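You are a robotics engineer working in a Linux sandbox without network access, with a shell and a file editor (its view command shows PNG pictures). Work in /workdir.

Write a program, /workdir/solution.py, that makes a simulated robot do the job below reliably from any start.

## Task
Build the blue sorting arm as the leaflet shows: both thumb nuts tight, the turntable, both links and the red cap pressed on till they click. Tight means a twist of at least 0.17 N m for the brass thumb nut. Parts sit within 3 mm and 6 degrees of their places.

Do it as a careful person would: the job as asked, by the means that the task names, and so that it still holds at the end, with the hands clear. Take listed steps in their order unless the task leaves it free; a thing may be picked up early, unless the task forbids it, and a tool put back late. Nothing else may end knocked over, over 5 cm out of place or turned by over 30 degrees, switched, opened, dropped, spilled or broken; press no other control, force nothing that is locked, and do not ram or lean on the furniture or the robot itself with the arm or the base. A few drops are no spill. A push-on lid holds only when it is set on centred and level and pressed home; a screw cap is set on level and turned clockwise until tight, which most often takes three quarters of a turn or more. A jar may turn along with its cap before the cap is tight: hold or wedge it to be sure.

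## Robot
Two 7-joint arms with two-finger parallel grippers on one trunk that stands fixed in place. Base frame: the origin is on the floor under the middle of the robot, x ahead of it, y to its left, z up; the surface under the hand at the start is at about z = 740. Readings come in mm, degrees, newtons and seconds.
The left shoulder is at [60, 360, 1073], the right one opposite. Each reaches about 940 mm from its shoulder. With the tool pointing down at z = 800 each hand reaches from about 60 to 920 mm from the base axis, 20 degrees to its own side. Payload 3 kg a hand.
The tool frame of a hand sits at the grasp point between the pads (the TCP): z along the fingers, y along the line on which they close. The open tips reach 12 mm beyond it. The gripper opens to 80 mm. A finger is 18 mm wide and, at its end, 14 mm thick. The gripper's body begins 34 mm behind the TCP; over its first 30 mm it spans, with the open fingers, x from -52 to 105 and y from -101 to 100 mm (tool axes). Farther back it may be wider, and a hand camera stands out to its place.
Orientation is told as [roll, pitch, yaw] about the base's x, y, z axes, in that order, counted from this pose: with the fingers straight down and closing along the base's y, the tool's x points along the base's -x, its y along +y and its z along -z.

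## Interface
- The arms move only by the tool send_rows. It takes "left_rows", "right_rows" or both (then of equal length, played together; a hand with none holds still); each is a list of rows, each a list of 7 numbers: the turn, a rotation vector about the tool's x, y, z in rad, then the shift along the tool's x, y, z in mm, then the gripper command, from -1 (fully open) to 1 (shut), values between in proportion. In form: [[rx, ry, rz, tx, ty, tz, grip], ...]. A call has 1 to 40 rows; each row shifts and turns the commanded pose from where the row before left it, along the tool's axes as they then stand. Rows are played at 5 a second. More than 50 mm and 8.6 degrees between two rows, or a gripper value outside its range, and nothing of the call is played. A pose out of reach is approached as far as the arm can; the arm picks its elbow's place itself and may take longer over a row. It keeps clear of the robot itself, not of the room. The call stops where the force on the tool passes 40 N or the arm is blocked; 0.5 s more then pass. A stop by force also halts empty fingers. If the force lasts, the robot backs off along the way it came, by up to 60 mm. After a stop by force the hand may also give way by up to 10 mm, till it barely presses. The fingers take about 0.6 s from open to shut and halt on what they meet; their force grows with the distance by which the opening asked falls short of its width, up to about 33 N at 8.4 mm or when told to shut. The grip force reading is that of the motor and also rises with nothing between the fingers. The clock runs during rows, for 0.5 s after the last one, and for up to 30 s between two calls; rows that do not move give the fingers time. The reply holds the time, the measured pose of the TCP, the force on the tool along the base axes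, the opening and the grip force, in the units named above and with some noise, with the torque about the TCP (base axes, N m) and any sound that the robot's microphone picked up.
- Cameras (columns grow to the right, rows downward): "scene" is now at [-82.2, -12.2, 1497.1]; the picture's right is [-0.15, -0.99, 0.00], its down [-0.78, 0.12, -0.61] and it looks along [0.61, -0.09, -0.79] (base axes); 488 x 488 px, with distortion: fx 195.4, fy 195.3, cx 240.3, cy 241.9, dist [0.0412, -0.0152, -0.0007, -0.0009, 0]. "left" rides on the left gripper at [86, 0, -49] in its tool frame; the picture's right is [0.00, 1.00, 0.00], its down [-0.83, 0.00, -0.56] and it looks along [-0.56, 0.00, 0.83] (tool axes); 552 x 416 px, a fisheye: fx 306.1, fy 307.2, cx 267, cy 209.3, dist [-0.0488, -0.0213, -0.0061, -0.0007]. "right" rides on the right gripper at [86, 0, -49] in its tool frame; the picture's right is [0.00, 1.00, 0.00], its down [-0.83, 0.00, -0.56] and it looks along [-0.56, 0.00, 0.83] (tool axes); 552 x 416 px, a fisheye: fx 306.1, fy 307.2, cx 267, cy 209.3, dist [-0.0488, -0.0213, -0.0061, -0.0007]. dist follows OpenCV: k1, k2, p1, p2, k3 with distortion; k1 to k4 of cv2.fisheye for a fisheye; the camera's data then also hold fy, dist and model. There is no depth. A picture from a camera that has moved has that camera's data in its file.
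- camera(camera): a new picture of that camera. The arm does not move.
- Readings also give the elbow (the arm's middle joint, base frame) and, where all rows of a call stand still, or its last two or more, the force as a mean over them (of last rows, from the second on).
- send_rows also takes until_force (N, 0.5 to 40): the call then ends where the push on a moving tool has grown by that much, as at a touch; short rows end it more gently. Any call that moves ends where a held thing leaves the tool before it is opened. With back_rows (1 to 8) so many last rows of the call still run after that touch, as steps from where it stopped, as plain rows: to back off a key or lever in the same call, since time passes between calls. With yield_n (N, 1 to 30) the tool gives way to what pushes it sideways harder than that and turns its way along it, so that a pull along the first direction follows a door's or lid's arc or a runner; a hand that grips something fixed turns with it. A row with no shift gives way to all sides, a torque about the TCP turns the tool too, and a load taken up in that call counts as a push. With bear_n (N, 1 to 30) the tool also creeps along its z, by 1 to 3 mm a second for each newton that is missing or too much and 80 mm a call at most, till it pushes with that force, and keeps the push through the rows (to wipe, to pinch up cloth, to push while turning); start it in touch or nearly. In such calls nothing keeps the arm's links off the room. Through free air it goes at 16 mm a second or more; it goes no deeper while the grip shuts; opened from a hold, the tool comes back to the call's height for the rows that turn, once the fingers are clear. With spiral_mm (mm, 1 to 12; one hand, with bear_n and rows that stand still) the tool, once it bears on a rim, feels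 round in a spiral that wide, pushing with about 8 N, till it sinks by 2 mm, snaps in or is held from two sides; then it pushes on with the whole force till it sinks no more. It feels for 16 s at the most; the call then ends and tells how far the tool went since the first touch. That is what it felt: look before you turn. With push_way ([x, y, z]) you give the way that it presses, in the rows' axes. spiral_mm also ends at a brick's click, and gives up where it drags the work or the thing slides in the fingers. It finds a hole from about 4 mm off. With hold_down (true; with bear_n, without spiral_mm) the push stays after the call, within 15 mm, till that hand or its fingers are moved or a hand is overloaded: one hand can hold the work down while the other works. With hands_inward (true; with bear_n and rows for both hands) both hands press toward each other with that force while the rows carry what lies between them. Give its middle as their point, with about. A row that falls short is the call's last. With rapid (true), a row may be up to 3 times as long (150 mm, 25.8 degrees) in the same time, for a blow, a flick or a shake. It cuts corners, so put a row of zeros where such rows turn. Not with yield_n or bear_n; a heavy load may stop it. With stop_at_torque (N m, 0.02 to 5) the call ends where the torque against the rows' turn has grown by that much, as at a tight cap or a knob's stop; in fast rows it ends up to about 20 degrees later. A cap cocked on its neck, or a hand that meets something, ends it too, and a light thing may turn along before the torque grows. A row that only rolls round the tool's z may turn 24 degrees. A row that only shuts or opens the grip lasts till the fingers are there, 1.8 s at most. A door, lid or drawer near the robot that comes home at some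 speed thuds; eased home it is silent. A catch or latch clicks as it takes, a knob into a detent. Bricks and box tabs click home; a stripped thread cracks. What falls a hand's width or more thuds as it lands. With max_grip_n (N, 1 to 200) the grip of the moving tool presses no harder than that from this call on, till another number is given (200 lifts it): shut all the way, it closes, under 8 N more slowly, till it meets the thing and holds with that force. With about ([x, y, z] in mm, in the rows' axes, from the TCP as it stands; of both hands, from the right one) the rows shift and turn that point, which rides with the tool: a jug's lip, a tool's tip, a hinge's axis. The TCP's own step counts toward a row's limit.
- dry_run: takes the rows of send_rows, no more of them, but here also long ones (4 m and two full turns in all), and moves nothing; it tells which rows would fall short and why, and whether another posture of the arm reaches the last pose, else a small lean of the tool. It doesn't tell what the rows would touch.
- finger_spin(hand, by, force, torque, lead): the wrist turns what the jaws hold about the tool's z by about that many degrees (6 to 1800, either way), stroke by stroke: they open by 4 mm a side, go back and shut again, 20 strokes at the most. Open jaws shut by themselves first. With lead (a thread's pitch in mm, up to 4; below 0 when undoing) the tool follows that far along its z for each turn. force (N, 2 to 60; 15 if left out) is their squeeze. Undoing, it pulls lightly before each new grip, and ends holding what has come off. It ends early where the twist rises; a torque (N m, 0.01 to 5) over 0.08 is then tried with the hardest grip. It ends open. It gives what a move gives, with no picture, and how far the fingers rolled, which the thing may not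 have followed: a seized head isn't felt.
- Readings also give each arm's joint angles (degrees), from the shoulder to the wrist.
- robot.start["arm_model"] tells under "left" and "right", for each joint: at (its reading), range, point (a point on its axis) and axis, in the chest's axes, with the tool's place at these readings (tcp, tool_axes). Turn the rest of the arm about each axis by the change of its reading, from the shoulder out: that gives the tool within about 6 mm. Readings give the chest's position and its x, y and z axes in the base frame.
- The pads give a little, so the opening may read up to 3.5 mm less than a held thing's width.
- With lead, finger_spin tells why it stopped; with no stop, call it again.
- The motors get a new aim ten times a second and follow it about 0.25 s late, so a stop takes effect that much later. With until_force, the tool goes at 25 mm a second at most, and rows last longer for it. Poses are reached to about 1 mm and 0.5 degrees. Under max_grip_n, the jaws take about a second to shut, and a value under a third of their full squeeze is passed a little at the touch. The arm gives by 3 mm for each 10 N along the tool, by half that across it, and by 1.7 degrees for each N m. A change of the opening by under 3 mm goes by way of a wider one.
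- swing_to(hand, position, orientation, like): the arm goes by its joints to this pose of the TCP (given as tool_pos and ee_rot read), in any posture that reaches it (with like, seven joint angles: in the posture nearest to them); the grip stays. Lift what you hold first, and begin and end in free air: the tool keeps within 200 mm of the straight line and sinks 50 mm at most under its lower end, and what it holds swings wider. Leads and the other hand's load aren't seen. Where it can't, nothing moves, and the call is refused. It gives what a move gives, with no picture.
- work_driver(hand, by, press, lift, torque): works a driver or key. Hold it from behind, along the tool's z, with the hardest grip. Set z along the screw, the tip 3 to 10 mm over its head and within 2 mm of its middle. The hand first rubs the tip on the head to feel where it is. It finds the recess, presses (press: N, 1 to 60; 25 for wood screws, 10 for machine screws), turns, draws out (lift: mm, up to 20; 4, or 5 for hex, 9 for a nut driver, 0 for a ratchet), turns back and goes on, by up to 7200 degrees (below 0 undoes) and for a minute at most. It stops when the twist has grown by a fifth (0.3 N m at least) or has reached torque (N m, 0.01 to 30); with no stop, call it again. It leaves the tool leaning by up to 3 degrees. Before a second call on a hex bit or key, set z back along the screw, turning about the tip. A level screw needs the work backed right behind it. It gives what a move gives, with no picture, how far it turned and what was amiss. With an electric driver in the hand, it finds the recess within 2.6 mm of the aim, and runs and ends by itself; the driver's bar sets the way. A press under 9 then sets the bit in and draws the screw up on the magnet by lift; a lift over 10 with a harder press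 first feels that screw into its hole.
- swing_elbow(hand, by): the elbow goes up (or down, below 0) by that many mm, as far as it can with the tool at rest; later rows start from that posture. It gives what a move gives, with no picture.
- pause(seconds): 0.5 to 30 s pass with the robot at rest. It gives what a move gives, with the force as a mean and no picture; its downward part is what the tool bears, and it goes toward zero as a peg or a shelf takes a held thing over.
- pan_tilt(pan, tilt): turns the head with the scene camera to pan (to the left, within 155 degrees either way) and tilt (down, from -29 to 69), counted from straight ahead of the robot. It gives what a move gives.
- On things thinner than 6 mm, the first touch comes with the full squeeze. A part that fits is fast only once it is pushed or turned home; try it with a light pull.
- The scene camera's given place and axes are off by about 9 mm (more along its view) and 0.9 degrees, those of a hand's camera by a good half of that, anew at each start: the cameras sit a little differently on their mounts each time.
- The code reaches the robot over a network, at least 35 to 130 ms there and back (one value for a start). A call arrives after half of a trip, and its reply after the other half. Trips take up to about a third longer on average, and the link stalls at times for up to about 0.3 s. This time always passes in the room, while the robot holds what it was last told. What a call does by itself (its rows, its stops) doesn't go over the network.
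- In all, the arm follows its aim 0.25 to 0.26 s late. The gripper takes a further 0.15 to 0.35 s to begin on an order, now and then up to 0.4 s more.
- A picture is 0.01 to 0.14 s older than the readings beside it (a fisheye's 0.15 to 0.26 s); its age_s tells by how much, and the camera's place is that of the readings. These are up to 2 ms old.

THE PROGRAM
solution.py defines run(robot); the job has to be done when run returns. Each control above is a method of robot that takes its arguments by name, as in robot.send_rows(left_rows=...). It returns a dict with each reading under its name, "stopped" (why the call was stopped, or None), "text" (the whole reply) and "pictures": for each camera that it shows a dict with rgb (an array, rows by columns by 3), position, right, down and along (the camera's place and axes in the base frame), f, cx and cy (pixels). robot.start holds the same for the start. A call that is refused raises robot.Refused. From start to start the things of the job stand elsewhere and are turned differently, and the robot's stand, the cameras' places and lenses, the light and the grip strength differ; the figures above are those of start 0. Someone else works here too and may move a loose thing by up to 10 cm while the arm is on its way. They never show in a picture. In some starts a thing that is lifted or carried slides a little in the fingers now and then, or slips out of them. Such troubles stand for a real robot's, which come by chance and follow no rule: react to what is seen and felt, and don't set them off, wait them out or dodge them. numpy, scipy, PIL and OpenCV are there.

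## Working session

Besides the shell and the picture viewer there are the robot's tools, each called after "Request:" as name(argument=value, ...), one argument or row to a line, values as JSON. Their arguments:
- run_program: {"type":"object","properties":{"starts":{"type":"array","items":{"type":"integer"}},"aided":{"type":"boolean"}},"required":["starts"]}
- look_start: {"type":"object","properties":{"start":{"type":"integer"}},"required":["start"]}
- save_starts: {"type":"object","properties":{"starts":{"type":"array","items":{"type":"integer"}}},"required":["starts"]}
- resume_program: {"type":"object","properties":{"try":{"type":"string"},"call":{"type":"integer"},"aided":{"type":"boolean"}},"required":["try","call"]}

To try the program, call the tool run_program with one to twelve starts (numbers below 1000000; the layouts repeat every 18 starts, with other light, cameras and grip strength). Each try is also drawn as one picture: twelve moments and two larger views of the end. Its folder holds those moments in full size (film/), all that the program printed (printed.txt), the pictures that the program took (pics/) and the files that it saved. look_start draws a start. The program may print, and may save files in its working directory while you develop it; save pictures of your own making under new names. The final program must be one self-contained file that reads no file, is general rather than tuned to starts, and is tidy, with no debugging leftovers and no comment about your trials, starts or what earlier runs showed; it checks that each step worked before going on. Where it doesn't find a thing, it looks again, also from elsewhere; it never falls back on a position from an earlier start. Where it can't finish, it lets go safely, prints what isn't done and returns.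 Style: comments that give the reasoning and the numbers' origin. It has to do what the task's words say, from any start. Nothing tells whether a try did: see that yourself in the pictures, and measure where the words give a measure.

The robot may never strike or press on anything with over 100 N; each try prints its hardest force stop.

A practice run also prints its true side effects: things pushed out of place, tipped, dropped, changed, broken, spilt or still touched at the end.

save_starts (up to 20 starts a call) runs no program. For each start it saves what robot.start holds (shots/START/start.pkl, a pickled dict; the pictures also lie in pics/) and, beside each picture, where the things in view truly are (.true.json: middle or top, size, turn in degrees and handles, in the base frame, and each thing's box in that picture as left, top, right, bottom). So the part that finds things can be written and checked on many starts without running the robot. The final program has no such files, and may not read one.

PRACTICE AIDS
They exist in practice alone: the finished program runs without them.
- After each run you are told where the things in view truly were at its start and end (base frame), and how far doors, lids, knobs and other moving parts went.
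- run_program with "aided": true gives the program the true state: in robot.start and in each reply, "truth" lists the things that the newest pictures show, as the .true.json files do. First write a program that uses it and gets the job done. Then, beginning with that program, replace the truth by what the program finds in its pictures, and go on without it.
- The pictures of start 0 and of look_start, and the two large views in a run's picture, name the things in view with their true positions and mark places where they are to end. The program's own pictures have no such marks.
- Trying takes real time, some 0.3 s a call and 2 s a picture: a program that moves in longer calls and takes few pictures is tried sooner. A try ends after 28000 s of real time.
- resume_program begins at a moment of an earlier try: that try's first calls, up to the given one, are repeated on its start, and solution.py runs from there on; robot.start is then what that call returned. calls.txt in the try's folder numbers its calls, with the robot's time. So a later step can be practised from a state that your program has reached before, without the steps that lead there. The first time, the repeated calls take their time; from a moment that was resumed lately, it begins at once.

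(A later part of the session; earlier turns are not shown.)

```bash
cd /workdir; cat src/30_arm.py src/40_room.py
```

```text
# --------------------------------------------------------------------------------------------
# The arms
# --------------------------------------------------------------------------------------------

POINTING_DOWN = frame(np.diag([-1.0, 1.0, -1.0]))   # the tool at roll, pitch and yaw zero
WIDEST = 80.0


class Chain:
    """The joints of one arm, to foresee what it can reach and where its links will be."""

    def __init__(self, model, chest):
        self.zero = np.radians(model['at'])
        low, high = np.radians(model['range']).T
        self.middle, self.span = (low + high) / 2, (high - low) / 2
        self.axes = unit(np.array(model['axis']) @ chest[:3, :3].T)
        self.points = apply(chest, model['point'])
        self.tool = chest @ frame(np.array(model['tool_axes']).T, model['tcp'])
        self.cross = np.cross(np.eye(3), self.axes[:, None])
        self.shoulder = self.points[0]
        self.wrist = apply(inv(self.tool), self.points[6])

    def place(self, joints):
        """Axes and points of the joints, and the tool's pose, for many sets of joint angles."""
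        a = (joints - self.zero)[..., None, None]
        turns = np.eye(3) + np.sin(a) * self.cross + (1 - np.cos(a)) * (self.cross @ self.cross)
        axes, points = np.zeros((2, len(joints), 7, 3))
        moved = np.tile(SAME, (len(joints), 1, 1))
        for j in range(7):
            axes[:, j] = moved[:, :3, :3] @ self.axes[j]
            points[:, j] = moved[:, :3, :3] @ self.points[j] + moved[:, :3, 3]
            moved[:, :3, :3] = moved[:, :3, :3] @ turns[:, j]
            moved[:, :3, 3] = points[:, j] - moved[:, :3, :3] @ self.points[j]
        return axes, points, moved @ self.tool

    def miss(self, poses, tools):
        """The shift and turn that are still to go; 300 mm count as much as a radian."""
        turn = Rotation.from_matrix(poses[:, :3, :3] @ tools[:, :3, :3].transpose(0, 2, 1)).as_rotvec()
        return np.c_[(poses[:, :3, 3] - tools[:, :3, 3]) / 300, turn]

    def toward(self, poses, joints, wish):
        """One round of damped least squares; the spare joint moves as near to the wish as it can."""
        axes, points, tools = self.place(joints)
        rates = np.concatenate([np.cross(axes, tools[:, None, :3, 3] - points) / 300, axes], 2)
        left = self.miss(poses, tools) - (wish[:, None] @ rates)[:, 0]
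        gram = rates.transpose(0, 2, 1) @ rates + 2e-4 * np.eye(6)
        step = wish + (rates @ np.linalg.solve(gram, left[..., None]))[..., 0]
        return joints + step * np.minimum(1, 0.4 / (abs(step).max(1, keepdims=True) + 1e-9))

    def spare(self, poses, joints, within=0.01):
        """By how many degrees the joints keep from their limits; -99 where they miss the pose."""
        room = np.degrees(self.span - abs(joints - self.middle))
        # The elbow is straight some 21 degrees before its limit; near there the arm loses its reach.
        room[:, 3] = np.minimum(room[:, 3], np.degrees(joints[:, 3] - self.middle[3] + self.span[3]) - 30)
        room[:, 2] = 75 - np.degrees(abs(joints[:, 2]))   # twisted farther, the elbow sticks out sideways
        return np.where(norm(self.miss(poses, self.place(joints)[2])) < within, room.min(1), -99)

    def solve(self, poses, joints=None):
        """Joint angles for the poses, with the upper arm untwisted and the joints off their limits; and their spare."""
        fresh = joints is None
        if fresh:
            joints = self.upright(poses)
        for _ in range(21 if fresh else 9):
            wish = -0.25 * np.clip((joints - self.middle) / self.span, -1.05, 1.05) ** 9 * (np.arange(7) < 6)
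            wish[:, 2] -= 0.1 * joints[:, 2]
            joints = self.toward(poses, joints, wish)
        if fresh:
            joints = self.middle + (joints - self.middle + math.pi) % (2 * math.pi) - math.pi
        return joints, self.spare(poses, joints)

    def follow(self, poses, joints):
        """The joints as rows will take them through the poses: always by the least change, which lets
        the upper arm twist by some 40 degrees in half a turn of the hand."""
        path = [joints]
        for pose in poses:
            path.append(self.toward(pose[None], path[-1][None], np.zeros((1, 7)))[0])
        return np.array(path[1:])

    def upright(self, poses):
        """First guesses: the posture of the start, swung toward the wrist and rolled like the tool."""
        joints = np.tile(self.zero, (len(poses), 1))
        wrists = poses[:, :3, :3] @ self.wrist + poses[:, :3, 3]
        swing = np.radians(bearing(wrists - self.shoulder) - bearing(self.tool[:3, 3] - self.shoulder))
        turn = poses[:, :3, :3] @ self.tool[:3, :3].T
        roll = np.arctan2(turn[:, 1, 0] - turn[:, 0, 1], turn[:, 0, 0] + turn[:, 1, 1])
        joints[:, 0] += swing * np.sign(self.axes[0, 2])
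        joints[:, 6] += (roll - swing) * np.sign(self.axes[6, 2])
        return joints

    def balls(self, joints):
        """Centres of balls of radius LINK_RADIUS that cover the links from the gripper to the shoulder."""
        _, points, tool = self.place(joints)
        flange = tool[:, :3, 3] - 125 * tool[:, :3, 2]
        stations = [flange, points[:, 6], points[:, 4], points[:, 3], points[:, 0]]
        return np.concatenate([np.linspace(a, b, n, endpoint=False, axis=1)
                               for a, b, n in zip(stations, stations[1:], (2, 2, 6, 4))], 1)


LINK_RADIUS = 62.0


@functools.lru_cache(maxsize=256)
def hand_boxes(inner, outer, sweep=0):
    """The gripper as boxes (middles, half sizes) in tool axes; y stands for both sides.

    The fingers cover all openings from inner to outer; sweep draws the hand out backward, to
    cover its way in.  Sizes are from the task, the fingers' bend from a picture.
    """
    a, b = inner / 2, outer / 2
    limits = np.array([[(-9, 9), (a, b + 14), (-11, 12)],
                       [(-9.5, 9.5), (a + 2, b + 22), (-22, -11)],
                       [(-10, 10), (a + 12, b + 27), (-34, -22)],
                       [(-32, 32), (-101, 101), (-100, -34)],
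                       [(-52, 0), (-20, 20), (-92, -48)],
                       [(0, 105), (-17, 17), (-100, -34)]], float)
    limits[:, 2, 0] -= sweep
    return limits.mean(2), np.diff(limits)[..., 0] / 2


def hand_corners(boxes):
    corners = boxes[0][:, None] + boxes[1][:, None] * np.array(list(itertools.product(BOTH, repeat=3)))
    return np.vstack([corners.reshape(-1, 3), corners[:3].reshape(-1, 3) * (1, -1, 1)])


def hand_gap(tools, boxes, points):
    """For each tool pose, how far the nearest of the points stays outside the hand."""
    gaps = np.full(len(tools), 99.0)
    if len(points):
        points = points.T.astype(np.float32)
        for i in range(0, len(tools), 32):
            back = tools[i:i + 32, :3, :3].transpose(0, 2, 1).astype(np.float32)
            local = back @ points - back @ tools[i:i + 32, :3, 3:].astype(np.float32)
            x, y, z = local[:, 0], abs(local[:, 1]), local[:, 2]
            for middle, half in zip(boxes[0].tolist(), boxes[1].tolist()):
                out = np.maximum(np.maximum(abs(x - middle[0]) - half[0], abs(y - middle[1]) - half[1]),
                                 abs(z - middle[2]) - half[2])
                gaps[i:i + 32] = np.minimum(gaps[i:i + 32], out.min(1))
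    return gaps


class Arm:
    """One arm with its latest readings, its camera, and the part it holds."""

    def __init__(self, robot, side):
        start = robot.start
        self.robot, self.side = robot, side
        self.chain = Chain(start['arm_model'][side], frame(np.array(start['chest axes']).T, start['chest position']))
        self.part = None     # the part in the fingers
        self.hold = None     # its pose in tool axes
        self.held_width = 0.0
        self.shunned = []    # tool poses at which an attempt has failed
        self.clicked = False
        self.read(start)
        self.aim = self.pose
        self.asked = self.opening
        self.camera = Camera(start['pictures'][side], self.pose)

    def read(self, reply):
        def value(name):
            return np.array(reply[f'{self.side}_{name}'], float)

        self.pose = frame(Rotation.from_euler('xyz', value('ee_rot'), degrees=True).as_matrix(),
                          value('tool_pos')) @ POINTING_DOWN
        self.joints = np.radians(value('joint angles'))
        self.force = value('mean force' if f'{self.side}_mean force' in reply else 'force')
        self.torque, self.opening = value('ft_torque'), float(value('opening'))
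        self.stopped = reply.get('stopped') or ''
        self.clicked |= any(word in str(reply.get('heard')) for word in ('snap', 'click'))

    def rows(self, poses):
        grip = float(np.clip(1 - 2 * self.asked / WIDEST, -1, 1))
        steps = [untwist(inv(a) @ b).tolist() for a, b in zip([self.aim, *poses], poses)]
        return {self.side + '_rows': [[*step[3:], *step[:3], grip] for step in steps]}

    def near(self, pose, distance, turn):
        return all(np.less(apart(self.pose, pose), (distance, turn)))

    def play(self, poses, **options):
        self.read(self.robot.send_rows(**self.rows(poses), **options))
        self.aim = poses[-1]

    def send(self, poses=(), still=2, **options):
        """Go through the poses, then stand still for some rows, since the arm follows late."""
        poses = [*poses] + [poses[-1] if len(poses) else self.aim] * still
        for i in range(0, len(poses), 40):
            self.play(poses[i:i + 40], **options)
            if self.stopped:
                break
        for _ in range(2):
            if not (self.stopped or options or self.near(self.aim, 2.5, 1.5)):
                self.play([self.aim] * 2)
        # The joints stick and slip by about a millimetre round the commanded pose.  Taking
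        # half of the miss into the aim removes a steady offset without chasing that scatter.
        if self.stopped or 'bear_n' in options or not self.near(self.aim, 5, 3):
            self.aim = self.pose
        else:
            self.aim = self.aim @ twist(untwist(inv(self.aim) @ self.pose) / 2)
        self.mind_load()

    def swing(self, joints):
        """Go to a posture by the joints; False if the robot refuses."""
        pose = self.chain.place(joints[None])[2][0]
        turn = Rotation.from_matrix((pose @ POINTING_DOWN)[:3, :3]).as_euler('xyz', degrees=True)
        try:
            self.read(self.robot.swing_to(hand=self.side, position=pose[:3, 3].tolist(), orientation=turn.tolist(),
                                          like=np.degrees(joints).tolist()))
        except self.robot.Refused:
            return False
        self.aim = self.pose
        self.mind_load()
        return not self.stopped

    def mind_load(self):
        """Notice a part that has left the fingers, or that they have caught again by a narrower end."""
        if self.part and ('held thing left' in self.stopped or self.opening < self.held_width - 3):
            self.play([self.aim] * 3)   # time for the fingers to shut
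            self.held_width = self.opening
            if self.opening > 1.5:
                raise Trouble('it has slid in the fingers')
            self.part.lose(apply(self.pose @ self.hold, self.part.shape.middle))
            self.part = None
            raise Trouble('it slipped out of the fingers')

    def reaches(self, poses):
        """Ask the robot whether it can go through the poses."""
        poses = poses[:-1][::math.ceil(len(poses) / 36)] + poses[-1:]
        return 'every row is in reach' in self.robot.dry_run(**self.rows(poses))['text']

    def glide(self, pose, step=8.0, **options):
        """A straight move.  The usual 8 mm a row is slow enough for the force stop to keep a bump light."""
        self.send(between(self.aim, pose, step), **options)

    def settle(self, pose, within=0.6, tries=4):
        """Repeat a short move till the scatter of the joints happens to be small."""
        for _ in range(tries):
            if self.near(pose, within, 0.6):
                break
            self.aim = self.pose @ twist(untwist(inv(self.pose) @ self.aim) * 0.4)
            self.glide(pose)

    def bear(self, way, force, **options):
        """Creep along a direction till the tool pushes with that force."""
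        self.send(still=4, bear_n=force, push_way=(way @ self.aim[:3, :3]).tolist(), **options)

    def open(self, width):
        self.asked = min(width, WIDEST)
        self.send(still=1)
# --------------------------------------------------------------------------------------------
# What is known of the room, and ways through it
# --------------------------------------------------------------------------------------------

class Room:
    def __init__(self, arms):
        self.arms = arms
        self.base, self.board, self.racks, self.leaflet = (Thing(s) for s in (BASE, BOARD, RACKS, LEAFLET))
        self.parts = leaflet_steps()

    def other(self, arm):
        return self.arms[arm is self.arms[0]]

    def things(self, but=None):
        """All that stands at a known place."""
        held = [arm.part for arm in self.arms]
        return [t for t in (self.base, self.board, self.racks, self.leaflet, *self.parts)
                if t.pose is not None and t is not but and t not in held]

    def cloud(self, near, reach, but=None):
        """Surface points of the things, as far as they are within reach of any of the near points."""
        points = np.vstack([np.zeros((0, 3))] + [apply(t.pose, t.shape.cloud) for t in self.things(but)])
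        return points[np.isfinite(cKDTree(near).query(points, distance_upper_bound=reach)[0])]

    def lost(self):
        return [part for part in self.parts if part.pose is None and not part.missing]

    def built(self):
        return [self.base] + [part for part in self.parts if part.fitted]

    def goal(self, part, back=0):
        """Where a part belongs, or so many mm before that on its way in.

        Its mates have some play, so they tell where it goes and, unless round, how it is turned.
        Its height is better known from the sizes than from pictures.
        """
        place = shift(-back * part.way) @ part.place
        guides = [mate.pose @ inv(mate.place) for mate in part.mates]
        turns = [guide for guide, mate in zip(guides, part.mates) if not mate.kind.round] or [self.base.pose]
        x, y, _ = np.mean([apply(guide, place[:3, 3]) for guide in guides or [self.base.pose]], 0)
        axes = spin(Z, bearing(sum(turn[:3, 0] for turn in turns))) @ place
        return frame(axes[:3, :3], (x, y, TABLE + MAT + place[2, 3]))

    def off_goal(self, part, back=0):
        """Distance and angle by which a part is off its place."""
        goal = self.goal(part, back)
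        return np.array(apart(part.kind.nearest(part.pose, goal), goal, part.kind.centre))

    def slab_gap(self, points, wary=True):
        """How far points stay from the table, the board and its surrounds, the base's plate and the leaflet.

        While a part's place is not known, all below the top of the tallest part counts as solid.
        """
        gap = points[..., 2] - TABLE - (85 if wary and self.lost() else 0)
        slabs = [(thing.pose, thing.shape.bodies[0]) for thing in (self.board, self.base, self.leaflet)]
        for pose, slab in slabs + [(self.board.pose, slab) for slab in SURROUNDS]:
            if pose is not None:
                local = apply(inv(pose), points) - slab.corners.mean(0)
                gap = np.minimum(gap, (abs(local) - np.ptp(slab.corners, axis=0) / 2).max(-1))
        return gap

    def floor(self, point):
        """Height of the table, board or base's plate under a point."""
        heights = TABLE + np.arange(20, -1, -0.5)
        column = np.c_[np.tile(point[:2], (len(heights), 1)), heights]
        return heights[np.argmax(self.slab_gap(column, False) <= 0.25)]

    def corner_gap(self, tools, corners):
        return self.slab_gap(moved(tools, corners)).min(-1)

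    def parking(self, arm):
        """Where an idle hand waits: beside the board, as far out as the wall allows, clear of the other arm and the view."""
        side = np.sign(arm.chain.shoulder[1])
        out = 430 if self.board.pose is None else np.clip(500 + side * self.board.pose[1, 3], 400, 600)
        return shift(370, side * out, 1080) @ POINTING_DOWN

    def link_gap(self, arm, joints, other_joints):
        """How far the links behind the gripper stay from the things, and the whole arm from the other one."""
        balls = arm.chain.balls(joints)
        gap = self.slab_gap(balls) - LINK_RADIUS
        low = balls[..., 2] < TABLE + 260   # nothing but the leaflet is higher than 180
        if low.any():
            points = self.cloud(balls[low], 120)
            if len(points):
                gap[low] = np.minimum(gap[low], cKDTree(points).query(balls[low])[0] - LINK_RADIUS)
        mine, theirs = (np.concatenate([a.chain.balls(q), self.hand_balls(a, q)], 1)
                        for a, q in ((arm, joints), (self.other(arm), other_joints[None])))
        return np.minimum(gap.min(1), norm(mine[:, :, None] - theirs[0]).min((1, 2)) - 2 * LINK_RADIUS - 15)

    @staticmethod
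    def hand_balls(arm, joints):
        return moved(arm.chain.place(joints)[2], np.array([(0, 55, -65), (0, -55, -65), (55, 0, -65), (0, 0, -35)]))

    def gaps(self, arm, tools, joints):
        """Clearance of the whole arm, and of the part it holds, at each tool pose."""
        boxes = hand_boxes(0, round(max(arm.opening, arm.asked)))
        points = self.cloud(tools[:, :3, 3] - 30 * tools[:, :3, 2], 175)
        gap = np.minimum.reduce([hand_gap(tools, boxes, points), self.corner_gap(tools, hand_corners(boxes)),
                                 self.link_gap(arm, joints, self.other(arm).joints)])
        if arm.part:
            load = apply(arm.hold, thin(arm.part.shape.cloud, 5.0))
            gap = np.minimum(gap, self.corner_gap(tools, load))
            if len(points):
                gap = np.minimum(gap, cKDTree(points).query(moved(tools, load), distance_upper_bound=60)[0].min(1))
        return gap

    def routes(self, arm, end):
        """Clear ways to a tool pose: straight, then over ever higher arches; by rows, then with swings.

        Each is (poses for rows, postures to swing through, poses for more rows).
        """
        chain, start = arm.chain, arm.aim
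        posture, spare = chain.solve(end[None])
        low, top = sorted((start[2, 3], end[2, 3]))
        heights = [low + lift for lift in (50, 110) if low + lift < top - 30] + [top]
        heights += [top + lift for lift in (30, 70, 120, 190) if top + lift < 1160]
        arches = [[shift(0, 0, max(height - pose[2, 3], 0)) @ pose for pose in (start, end)] for height in heights]
        for swung, (a, b) in itertools.product((False, True), [(start, end), *arches] if spare[0] > 0 else []):
            up, down = [start, *between(start, a, 11)], between(b, end, 11)
            rising, over = chain.follow(up, arm.joints), chain.solve(b[None], posture)[0][0]
            # Turning as the joints would, rather than the short way, keeps the wrist within its range.
            count = 2 + int(max(norm(b[:3, 3] - a[:3, 3]) / 11, np.degrees(abs(over - rising[-1])).sum() / 5))
            crossing = np.linspace(rising[-1], over, count)
            across = chain.place(crossing)[2]
            if not swung:
                across[:, :3, 3] = np.linspace(a[:3, 3], b[:3, 3], count)
                crossing = chain.follow(across, rising[-1])
            tools = np.array([*up, *across, *down])
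            joints = np.vstack([rising, crossing, chain.follow(down, crossing[-1])])
            # The robot can shift a few degrees from a joint at its limit to the others.
            if chain.spare(tools, joints, 0.03)[len(up) + 3:].min(initial=0) < -5:
                continue
            # An upper arm twisted by 90 degrees flips over as it passes upright; rows must keep well short of that.
            if not swung and (abs(joints[:, 2]).max() > math.radians(48) or abs(joints[-1] - posture).max() > math.radians(38)):
                continue
            gap = self.gaps(arm, tools, joints)
            # 16 mm of room on the way, twice that in a swing; near its ends rather less than they have themselves.
            gone = np.cumsum(np.r_[0, norm(np.diff(tools[:, :3, 3], axis=0))])
            wanted = np.minimum(*(min(own - 1, 0.6 * own) + 0.1 * np.maximum(far - 15, 0)
                                  for own, far in ((gap[0], gone), (gap[-1], gone[-1] - gone))))
            first, last = len(up), len(up) + count - 1
            if (gap < np.minimum(wanted, 16)).any() or (swung and gap[first:last + 1].min() < 32):
                continue
            if swung:   # in pieces, since a long swing would stray farther from the straight line than the robot allows
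                pieces = 1 + int(abs(over - rising[-1])[:6].max() / math.radians(50))
                yield (self.paced(tools[:first], gap), np.linspace(rising[-1], over, pieces + 1)[1:],
                       self.paced(tools[last:], gap[last:]))
            else:
                yield self.paced(tools, gap), [], []

    @staticmethod
    def paced(tools, gap):
        """Thin a dense way out to rows: long ones in the open, short ones near things."""
        kept = [0]
        for i in range(1, len(tools) - 1):
            distance, turn = apart(tools[kept[-1]], tools[i + 1])
            if distance > np.clip(gap[kept[-1]:i + 3].min(), 12, 46) or turn > 8.2:
                kept.append(i)
        return [tools[i] for i in kept[1:]] + [tools[-1]]

    def travel(self, arm, pose):
        """Take the hand to a pose by a clear way; False where there is none."""
        def walk(way):
            if not arm.reaches(way):
                return False
            arm.send([p for a, b in zip([arm.aim, *way], way) for p in between(a, b, 48, 8.4)])
            if arm.stopped or not arm.near(way[-1], 20, 6):
                raise Trouble(f'the {arm.side} hand was stopped on its way ({arm.stopped or "out of reach"})')
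            return True

        for first, postures, last in self.routes(arm, pose):
            if walk(first):
                return not last or (all(arm.swing(joints) for joints in postures) and walk(last))
        return False
```

```bash
cd /workdir; cat src/50_camera.py src/55_find.py
```

```text
# --------------------------------------------------------------------------------------------
# The hand cameras
# --------------------------------------------------------------------------------------------

# Range of hues and least saturation.  The board is a blue of under 0.3, the racks an orange of under 0.55.
HUES = {'blue': (214, 255, 0.33), 'brass': (37, 65, 0.42), 'orange': (16, 39, 0.6), 'red': (-20, 14, 0.42)}


class Camera:
    """A fisheye on a gripper.  Its given place is some mm off, so the mount gets calibrated."""

    def __init__(self, picture, tool):
        axes = Rotation.from_matrix(np.array([picture[k] for k in ('right', 'down', 'along')]).T).as_matrix()
        self.given = self.mount = inv(tool) @ frame(axes, picture['position'])
        self.focal = np.array([picture['f'], picture['fy']])
        self.centre = np.array([picture['cx'], picture['cy']])
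        self.lens = np.r_[np.array(picture['dist'])[::-1], 1]
        self.size = np.array(picture['rgb'].shape[1::-1])
        self.field = 0.97 * self.focal[0]   # the picture is black beyond one focal length from its centre

    def project(self, local):
        off = np.hypot(local[..., 0], local[..., 1]) + 1e-9
        theta = np.arctan2(off, local[..., 2])
        scale = np.where(theta < 1.3, theta * np.polyval(self.lens, theta ** 2), 3.0) / off
        return self.centre + self.focal * scale[..., None] * local[..., :2]

    def rays(self, pixels):
        flat = (pixels - self.centre) / self.focal
        theta = bent = norm(flat)
        for _ in range(8):
            theta = np.minimum(bent / np.polyval(self.lens, theta ** 2), 1.3)
        return np.concatenate([unit(flat) * np.sin(theta)[..., None], np.cos(theta)[..., None]], -1)

    def covers(self, pixels, margin=4):
        return (((pixels > margin) & (pixels < self.size - 1 - margin)).all(-1)
                & (norm(pixels - self.centre) < self.field - margin))


@functools.lru_cache(maxsize=64)
def hand_shape(opening, own):
    """The gripper as something that blocks the view; its own camera sees only fingers and palm."""
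    middles, halves = (part[:4 if own else 6] for part in hand_boxes(opening, opening))
    middles, halves = np.vstack([middles, middles[:3] * (1, -1, 1)]), np.vstack([halves, halves[:3]])
    return Shape([box(*zip(middle - half, middle + half)) for middle, half in zip(middles, halves)])


def hidden(points, eye, things):
    """Which points the things hide from the eye."""
    hid = np.zeros(len(points), bool)
    sights = unit(points - eye)
    for thing in things:
        middle = thing.middle - eye
        passing = ~hid & (middle @ middle - np.maximum(sights @ middle, 0) ** 2 < thing.shape.radius ** 2)
        if passing.any() and thing.shape is not BOARD:
            back = inv(thing.pose)
            hid[passing] = thing.shape.hides(apply(back, points[passing]), apply(back, eye))
    return hid


class View:
    """A picture, with the camera and the tool pose that took it and the hands that may be in it."""

    def __init__(self, rgb, camera, tool, hands):
        self.camera, self.tool, self.hands = camera, tool, hands
        # Exposure differs from picture to picture: bring the brighter parts of the table to one level.
        image = cv2.GaussianBlur(rgb.astype(np.float32), (0, 0), 0.6)
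        self.image = image * np.float32(160 / np.percentile(image[:290:3, 60:-60:3].mean(2), 75))

    @property
    def pose(self):
        return self.tool @ self.camera.mount

    @property
    def eye(self):
        return self.pose[:3, 3]

    def project(self, points):
        return self.camera.project(apply(inv(self.pose), points))

    def rays(self, pixels):
        return self.camera.rays(pixels) @ self.pose[:3, :3].T

    def at_height(self, pixels, z):
        rays = self.rays(pixels)
        return self.eye + rays * ((z - self.eye[2]) / np.minimum(rays[..., 2:], -0.05))

    def sees(self, points, things=()):
        return self.camera.covers(self.project(points)) & ~hidden(points, self.eye, [*self.hands, *things])

    def trace(self, thing, others):
        """The thing's visible edges: points, their pixels, the normals there, and their lengths in pixels."""
        lines = thing.shape.lines(apply(inv(thing.pose), self.eye))
        points = apply(thing.pose, lines[:, :3])
        seen = self.sees(points, [thing, *others])
        points = points[seen]
        pixels = self.project(points)
        along = self.project(points + lines[seen, 3:] @ thing.pose[:3, :3].T * 0.1) - pixels
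        return points, pixels, unit(along[:, ::-1] * (-1, 1)), norm(along) * 10 * thing.shape.step

    def match(self, pixels, normals, reach, contrast):
        """How far along each normal the picture has its likeliest edge, and how clear that is (0 to 1)."""
        steps = np.arange(-reach - 1, reach + 1.01, 0.5)
        along = normals[:, None, ::-1] * (-1, 1)
        across = pixels[:, None] + normals[:, None] * steps[:, None]
        profile = sum(cv2.remap(self.image, (across + along * side).astype(np.float32), None, cv2.INTER_CUBIC)
                      for side in (-1.2, 0, 1.2)) / 3
        slope = norm(profile[:, 2:] - profile[:, :-2])
        before, here, after, steps = slope[:, :-2], slope[:, 1:-1], slope[:, 2:], steps[2:-2]
        peaks = (here >= after) & (here > before) & (here > 2)
        best = np.argmax(peaks * np.sqrt(here) * np.exp(-0.5 * (steps / (0.6 * reach)) ** 2), 1)
        a, b, c, found = (v[np.arange(len(best)), best] for v in (before, here, after, peaks))
        return (steps[best] + 0.25 * found * (a - c) / np.minimum(a - 2 * b + c, -1e-6),
                found * np.clip((b - 2) / (contrast - 2), 0, 1))

    def tensor(self):
        """Products of the picture's slopes (xx, xy, yy), summed over the colours."""
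        dx, dy = (cv2.Sobel(self.image, -1, *order) / 8 for order in ((1, 0), (0, 1)))
        return np.dstack([(dx * dx).sum(2), (dx * dy).sum(2), (dy * dy).sum(2)])

    def edge_maps(self):
        """How clear an edge each pixel has, for each of eight directions of its normal."""
        xx, xy, yy = cv2.split(self.tensor)
        clear = np.clip((np.sqrt(xx + yy) - 3) / 8, 0, 1)
        twice = np.arctan2(2 * xy, xx - yy)
        return [clear * np.clip(2 * np.cos(twice - k * math.pi / 4) - 0.8, 0, 1) for k in range(8)]

    @functools.lru_cache(maxsize=32)
    def tint(self, colour):
        """Which pixels have a part's colour.  Steel mirrors its surroundings, so it is told by its corners."""
        hue, saturation, value = cv2.split(cv2.cvtColor(self.image, cv2.COLOR_RGB2HSV))
        if colour in HUES:
            first, last, least = HUES[colour]
            return ((hue - first) % 360 < last - first) & (saturation > least) & (value > 20)
        if colour == 'steel':
            xx, xy, yy = cv2.split(cv2.GaussianBlur(self.tensor, (0, 0), 3))
            return ((xx + yy) / 2 - np.hypot((xx - yy) / 2, xy) > 12) & (saturation < 0.4)
        # Black and white are judged against what is round them, since the arms cast deep shadows.
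        patch = np.ones((round(70 * self.camera.focal[0] / max(self.eye[2] - TABLE, 120)),) * 2)
        if colour == 'black':
            ground = cv2.morphologyEx(cv2.medianBlur(value, 5), cv2.MORPH_CLOSE, patch)
            return (value < 0.68 * ground) & (value < 125) & (ground > 100) & (saturation < 0.45)
        red = cv2.medianBlur(np.ascontiguousarray(self.image[..., 0]), 5)
        return (red > 1.1 * cv2.morphologyEx(red, cv2.MORPH_OPEN, patch)) & (saturation < 0.2)

    def covered(self, things):
        """The pixels that show these things, with a small margin.  Parts may lie on the base's plate."""
        mask = np.zeros(self.image.shape[:2], np.uint8)
        for thing in [*things, *self.hands]:
            for body in thing.shape.bodies[thing.shape in (BASE, BOARD):]:
                pixels = self.project(apply(thing.pose, body.outline))
                pixels = pixels[norm(pixels - self.camera.centre) < 1.3 * self.camera.field]
                if len(pixels) > 2:
                    cv2.fillConvexPoly(mask, cv2.convexHull(pixels.round().astype(np.int32)), 1)
        return cv2.dilate(mask, np.ones((5, 5))) > 0


def agreement(thing, views, others, slack=1.0):
    """The share of the thing's visible edges that the pictures show, and their length in pixels."""
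    shown = length = 1e-6
    for view in views:
        _, pixels, normals, lengths = view.trace(thing, others)
        if len(pixels):
            miss, clear = view.match(pixels, normals, 3, thing.shape.contrast)
            shown += lengths @ (clear * np.exp(-0.5 * (miss / slack) ** 2))
            length += lengths.sum()
    return shown / length, length


def fit(things, views, others, spread, reaches=(6, 4, 3, 2, 2), axes=SAME, offset=(0, 0, 0), cameras=()):
    """Move the things, as one body, till their edges lie on those in the pictures.

    spread: how far they may be from their present pose (three shifts, three turns, in the given axes).
    reaches: how many pixels to search in each round, beginning at the given offset.
    The mounts of the given cameras are fitted too.
    """
    for thing in things:
        thing.pose = shift(offset) @ thing.pose
    home = frame(axes[:3, :3], things[0].middle)
    # The task gives the error of a hand camera's mount as about 5 mm and 0.5 degrees.
    spread = np.r_[spread, [4, 4, 4, 0.6, 0.6, 0.6] * len(cameras)].reshape(-1, 6)
    stiffness = (spread * np.repeat([1, math.pi / 180], 3)).ravel() ** -2.0
    moved = np.concatenate([offset @ axes[:3, :3], np.zeros(3), *[untwist(inv(c.given) @ c.mount) for c in cameras]])
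    for reach in reaches:
        rates, misses, weights = [np.zeros((0, len(moved)))], [[]], [[]]
        for view, thing in itertools.product(views, things):
            points, pixels, normals, lengths = view.trace(thing, [t for t in things + others if t is not thing])
            if not len(points):
                continue
            miss, clear = view.match(pixels, normals, reach, thing.shape.contrast)
            slope = ((view.project(points[:, None] + 0.1 * np.eye(3)) - pixels[:, None]) @ normals[..., None])[..., 0] * 10
            rate = np.zeros((len(points), len(moved)))
            for i, (pose, sign) in enumerate([(home, 1)] + [(view.pose, -(c is view.camera)) for c in cameras]):
                pull = sign * slope @ pose[:3, :3]
                rate[:, 6 * i:6 * i + 6] = np.c_[pull, np.cross(apply(inv(pose), points), pull)]
            rates.append(rate)
            misses.append(miss)
            weights.append(clear * np.minimum(lengths, 8) / 8)   # neighbouring pixels err alike
        rates, misses, weights = (np.concatenate(v) for v in (rates, misses, weights))
        step = np.zeros(len(moved))
        for width in (0.6, 0.4, 0.3, 0.25, 0.25):
            trust = weights / (1 + ((rates @ step - misses) / (width * reach)) ** 2) ** 2 / (0.3 * reach) ** 2
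            step = np.linalg.solve(rates.T * trust @ rates + np.diag(stiffness),
                                   rates.T @ (trust * misses) - stiffness * moved)
        moved += step
        motion = home @ twist(step[:6]) @ inv(home)
        home = frame(home[:3, :3], apply(motion, home[:3, 3]))
        for thing in things:
            thing.pose = motion @ thing.pose
        for camera, change in zip(cameras, step[6:].reshape(-1, 6)):
            camera.mount = camera.mount @ twist(change)


def merit(share, length):
    """Shown edges count for a pose and missing ones against it, so that of two poses with one
    outline the one wins that also explains the holes and steps."""
    return (share - 0.45) * length


def refine(thing, views, others, spread, axes=SAME, hop=3.5):
    """Fit a thing from its present pose and from a few beside it, since a fit can catch on the
    wrong one of two parallel edges.  Returns the share of its edges that the pictures show."""
    start, best = thing.pose, None
    hops = [k * hop * axes[:3, i] for i in range(3) if spread[i] > hop / 2 for k in BOTH]
    for offset in [np.zeros(3)] + hops:
        thing.pose = start
        fit([thing], views, others, spread, axes=axes, offset=offset)
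        found = agreement(thing, views, others)
        if best is None or merit(*found) > merit(*best[0]) + 0.02 * found[1]:
            best = found, thing.pose
    thing.pose = best[1]
    return best[0][0]
# --------------------------------------------------------------------------------------------
# Finding a part whose place is not known
# --------------------------------------------------------------------------------------------

FREE = (12, 12, 12, 15, 15, 15)   # spread for the fit of a part that may lie anyhow


def plan_view(layer, views, known, middle, reach, height):
    """A level grid of 4 mm cells round a point, and for each cell the mean of what layer(view) shows there."""
    steps = np.arange(-reach, reach, 4.0)
    grid = np.dstack([*np.meshgrid(middle[0] + steps, middle[1] + steps), np.full((len(steps),) * 2, height)])
    hits, looks = np.zeros((2, *grid.shape[:2]), np.float32)
    for view in views:
        pixels = view.project(grid).astype(np.float32)
        free = ~view.covered(known)
        weight = view.camera.covers(pixels) * (300 / norm(grid - view.eye)) ** 2
        hits += weight * cv2.remap(np.float32(free * layer(view)), pixels, None, cv2.INTER_LINEAR)
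        looks += weight * (cv2.remap(np.float32(free), pixels, None, cv2.INTER_LINEAR) + 0.3)
    return grid, hits / (looks + 0.02)


def peaks(heat, spacing, count, least):
    """Cells (row, column) with the highest values, down to a fifth of the best."""
    least = max(least, 0.2 * heat.max())
    for _ in range(count):
        row, column = np.unravel_index(np.argmax(heat), heat.shape)
        if heat[row, column] >= least:
            yield row, column
            cv2.circle(heat, (int(column), int(row)), round(spacing), 0, -1)


def patches(kind, views, known, board, middle, reach, floor):
    """The places within reach of a point where the views show the part's colour, the strongest first."""
    grid, shares = plan_view(lambda view: view.tint(kind.colour), views, known, middle, reach, floor + 9)
    # The table ends some 40 mm before the board, and the dark floor beyond must not outweigh a black part.
    local = apply(inv(board), grid) - BOARD.middle
    shares[(abs(local[..., 0] - 20) > 240) | (abs(local[..., 1]) > 520)] *= 0.25
    size = min(kind.shape.radius, 45) / 4
    return [grid[cell] for cell in peaks(cv2.GaussianBlur(shares, (0, 0), 0.4 * size), size, 7, 0.04)]


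def seek_base(views):
    """The base's pose, or None.  All round its plate the picture steps down in red, to the bluish board."""
    grid, red = plan_view(lambda view: view.image[..., 0], views, [], (600, 0), 560, TABLE + MAT + 8)
    level = cv2.GaussianBlur(np.log(red + 10), (0, 0), 1)
    slopes = np.dstack(np.gradient(level)[::-1]) * (cv2.erode(red, np.ones((7, 7))) > 30)[..., None]
    plate = BASE.bodies[0].corners
    length, width = np.ptp(plate, axis=0)[:2]
    yaws = range(0, 180, 4)
    scores = np.zeros((len(yaws), *red.shape), np.float32)
    for (i, yaw), side in itertools.product(enumerate(yaws), range(4)):
        out, along = spin(Z, yaw + 90 * side)[:2, :2].T
        depth, span = (width, length) if side % 2 else (length, width)
        steps = np.pad(np.clip(-slopes @ out / 0.025, -1, 1), 40)
        for column, row in np.round((out * depth / 2 + along * span * np.linspace(-0.45, 0.45, 10)[:, None]) / 4).astype(int):
            scores[i] += steps[40 + row:, 40 + column:][:len(red), :len(red)] / 40
    found = [(0.65, None)]
    for row, column in peaks(scores.max(0), 8, 4, 0.3):
        for over in (0, 180):
            turn = spin(Z, yaws[scores[:, row, column].argmax()] + over)
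            base = Thing(BASE, shift(*grid[row, column, :2], TABLE + MAT) @ turn @ shift(-plate.mean(0) * (1, 1, 0)))
            fit([base], views, [], (20, 20, 10, 1, 1, 10), (14, 10, 8, 6, 4, 3, 2, 2))
            found.append((agreement(base, views, [], 1.5)[0], base.pose))
    pose = max(found, key=lambda f: f[0])[1]
    return None if pose is None else shift(*pose[:2, 3], TABLE + MAT) @ spin(Z, bearing(pose[:3, 0]))


def seek_leaflet(views, board):
    """The leaflet's pose: its foot is the first long edge behind the board.  Unseen, it is taken to be right there."""
    feet = np.array([[board @ shift(x, 0, -MAT) @ spin(Z, yaw) for yaw in np.arange(-15, 15.1, 0.75)]
                     for x in np.arange(BOARD.high[0] + 16, 300, 2)])
    points = moved(feet, np.linspace(-150, 150, 40)[:, None] * Y)
    hits, looks = np.zeros((2, *feet.shape[:2]))
    for view in views:
        pixels = view.project(points.reshape(len(points), -1, 3)).astype(np.float32)
        seen = view.camera.covers(pixels) * cv2.remap(np.float32(~view.covered([])), pixels, None, cv2.INTER_NEAREST)
        clear = seen * cv2.remap(np.max(view.edge_maps(), 0), pixels, None, cv2.INTER_LINEAR)
        hits, looks = (total + v.reshape(points.shape[:3]).sum(2) for total, v in ((hits, clear), (looks, seen)))
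    scores = hits / (looks + 10)
    row = np.argmax(scores.max(1) > max(0.75 * scores.max(), 0.3))
    foot = feet[row, scores[row].argmax() if row else 20]
    trials = [Thing(LEAFLET, foot @ shift(0, y, 0) @ LEAFLET_LEAN) for y in range(-60, 61, 3)]
    return shift(-2 * foot[:3, 0]) @ max(trials, key=lambda trial: agreement(trial, views, [], 2.0)[0]).pose


def guesses(kind, view, known, place, floor, count=6):
    """Poses near a place that suit one picture best: all the part's lies, slid over maps of its edges."""
    shape = kind.shape
    poses, leans = kind.lies
    poses = poses.copy()
    heights = floor + moved(poses, kind.centre[None])[:, 0, 2]
    poses[:, :3, 3] += np.c_[np.tile(place[:2], (len(poses), 1)), np.full(len(poses), floor)]
    ways, lines, counts = shape.aspects
    toward = (view.eye - moved(poses, shape.middle[None])) @ poses[:, :3, :3]
    aspect = np.argmax(toward[:, 0] @ ways.T, 1)
    pixels = view.project(moved(poses, lines[aspect, :, :3]))
    along = view.project(moved(poses, lines[aspect, :, :3] + 0.1 * lines[aspect, :, 3:])) - pixels
    layers = np.round(np.arctan2(along[..., 0], -along[..., 1]) * 8 / math.pi).astype(int) % 8
    pixels = np.concatenate([pixels, view.project(moved(poses, kind.marrow))], 1)
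    layers = np.c_[layers, np.full((len(poses), len(kind.marrow)), 8)]

    # Yaws are 10 degrees apart, so an edge may be off by a twelfth of the radius: the maps are spread by that.
    stride = max(2, round(shape.radius / 12 * view.camera.focal[0] / norm(place - view.eye)))
    maps = [cv2.blur(cv2.dilate(m, np.ones((stride + 1 | 1,) * 2)), (stride | 1,) * 2) for m in view.edge_maps()]
    maps = np.array(maps + [view.tint(kind.colour) | (kind.colour == 'steel')], np.float32)
    maps[:, view.covered(known) | ~view.camera.covers(np.dstack(np.mgrid[:maps.shape[1], :maps.shape[2]][::-1]))] = 0.3
    slides = stride * np.array(list(itertools.product(range(-7, 8), repeat=2)))
    maps = np.pad(maps, ((0, 0), *[(14 * stride,) * 2] * 2), constant_values=0.3)
    pixels = np.clip(pixels.round().astype(int), -7 * stride, view.camera.size - 1 + 7 * stride) + 14 * stride
    index = (layers * maps.shape[1] + pixels[..., 1]) * maps.shape[2] + pixels[..., 0]
    weights = np.r_[np.full(64, 1 / 64), np.full(len(kind.marrow), 0.5 / len(kind.marrow))]
    scores = np.array([maps.ravel()[index + row * maps.shape[2] + column] @ weights for column, row in slides])
    merit = (scores.max(0) - 0.75) * (counts[aspect] / counts.mean()) ** 0.5 - leans / 1000

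    found = []
    for i in np.argsort(-merit)[:300]:
        centre = apply(poses[i], kind.centre)
        pose = shift(view.at_height(view.project(centre) + slides[scores[:, i].argmax()], heights[i]) - centre) @ poses[i]
        if all(np.greater(apart(kind.nearest(pose, other), other, kind.centre), (8, 22)).any() for other in found):
            found.append(pose)
            if len(found) == count:
                break
    return found


def colour_share(kind, pose, views, known):
    """The share of a part's visible pixels that have its colour."""
    points, hits, count = apply(pose, kind.marrow), 0, 1e-6
    for view in views:
        columns, rows = view.project(points[view.sees(points, known)]).round().astype(int).T
        hits, count = hits + view.tint(kind.colour)[rows, columns].sum(), count + len(rows)
    return hits / count


def plausible(kind, pose, views, known):
    """Whether a part at that pose would have its colour in the pictures and something to lie on."""
    points = apply(pose, kind.shape.cloud)
    bottom = points[:, 2].min()
    borne = bottom < TABLE + 25 or cKDTree(points).query(
        np.vstack([apply(t.pose, t.shape.cloud) for t in known]), distance_upper_bound=8)[0].min() < 8
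    return borne and bottom > TABLE - 4 and (kind.colour == 'steel' or colour_share(kind, pose, views, known) > 0.4)


def nearest_views(views, place, count):
    return sorted((v for v in views if v.sees(place[None])[0]), key=lambda v: norm(v.eye - place))[:count]


def search(kind, views, known, place, floor):
    """The pose near a place that suits the views best, as (merit, share of shown edges, pose)."""
    views = nearest_views(views, place, 3)
    found = []
    for view in views[:2]:
        reach = np.clip(kind.shape.radius / 5 * view.camera.focal[0] / norm(view.eye - place), 4, 12)
        for pose in guesses(kind, view, known, place, floor):
            trial = Thing(kind.shape, pose)
            fit([trial], views, known, FREE, np.geomspace(reach, 2, 7).round())
            found.append((merit(*agreement(trial, views, known)), trial))
    best = (-math.inf, 0, None)
    for _, trial in sorted(found, key=lambda f: -f[0])[:3]:
        refine(trial, views, known, FREE, trial.pose)
        share, length = agreement(trial, views, known)
        if merit(share, length) > best[0] and plausible(kind, trial.pose, views, known):
            best = merit(share, length), share, trial.pose
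    return best
```

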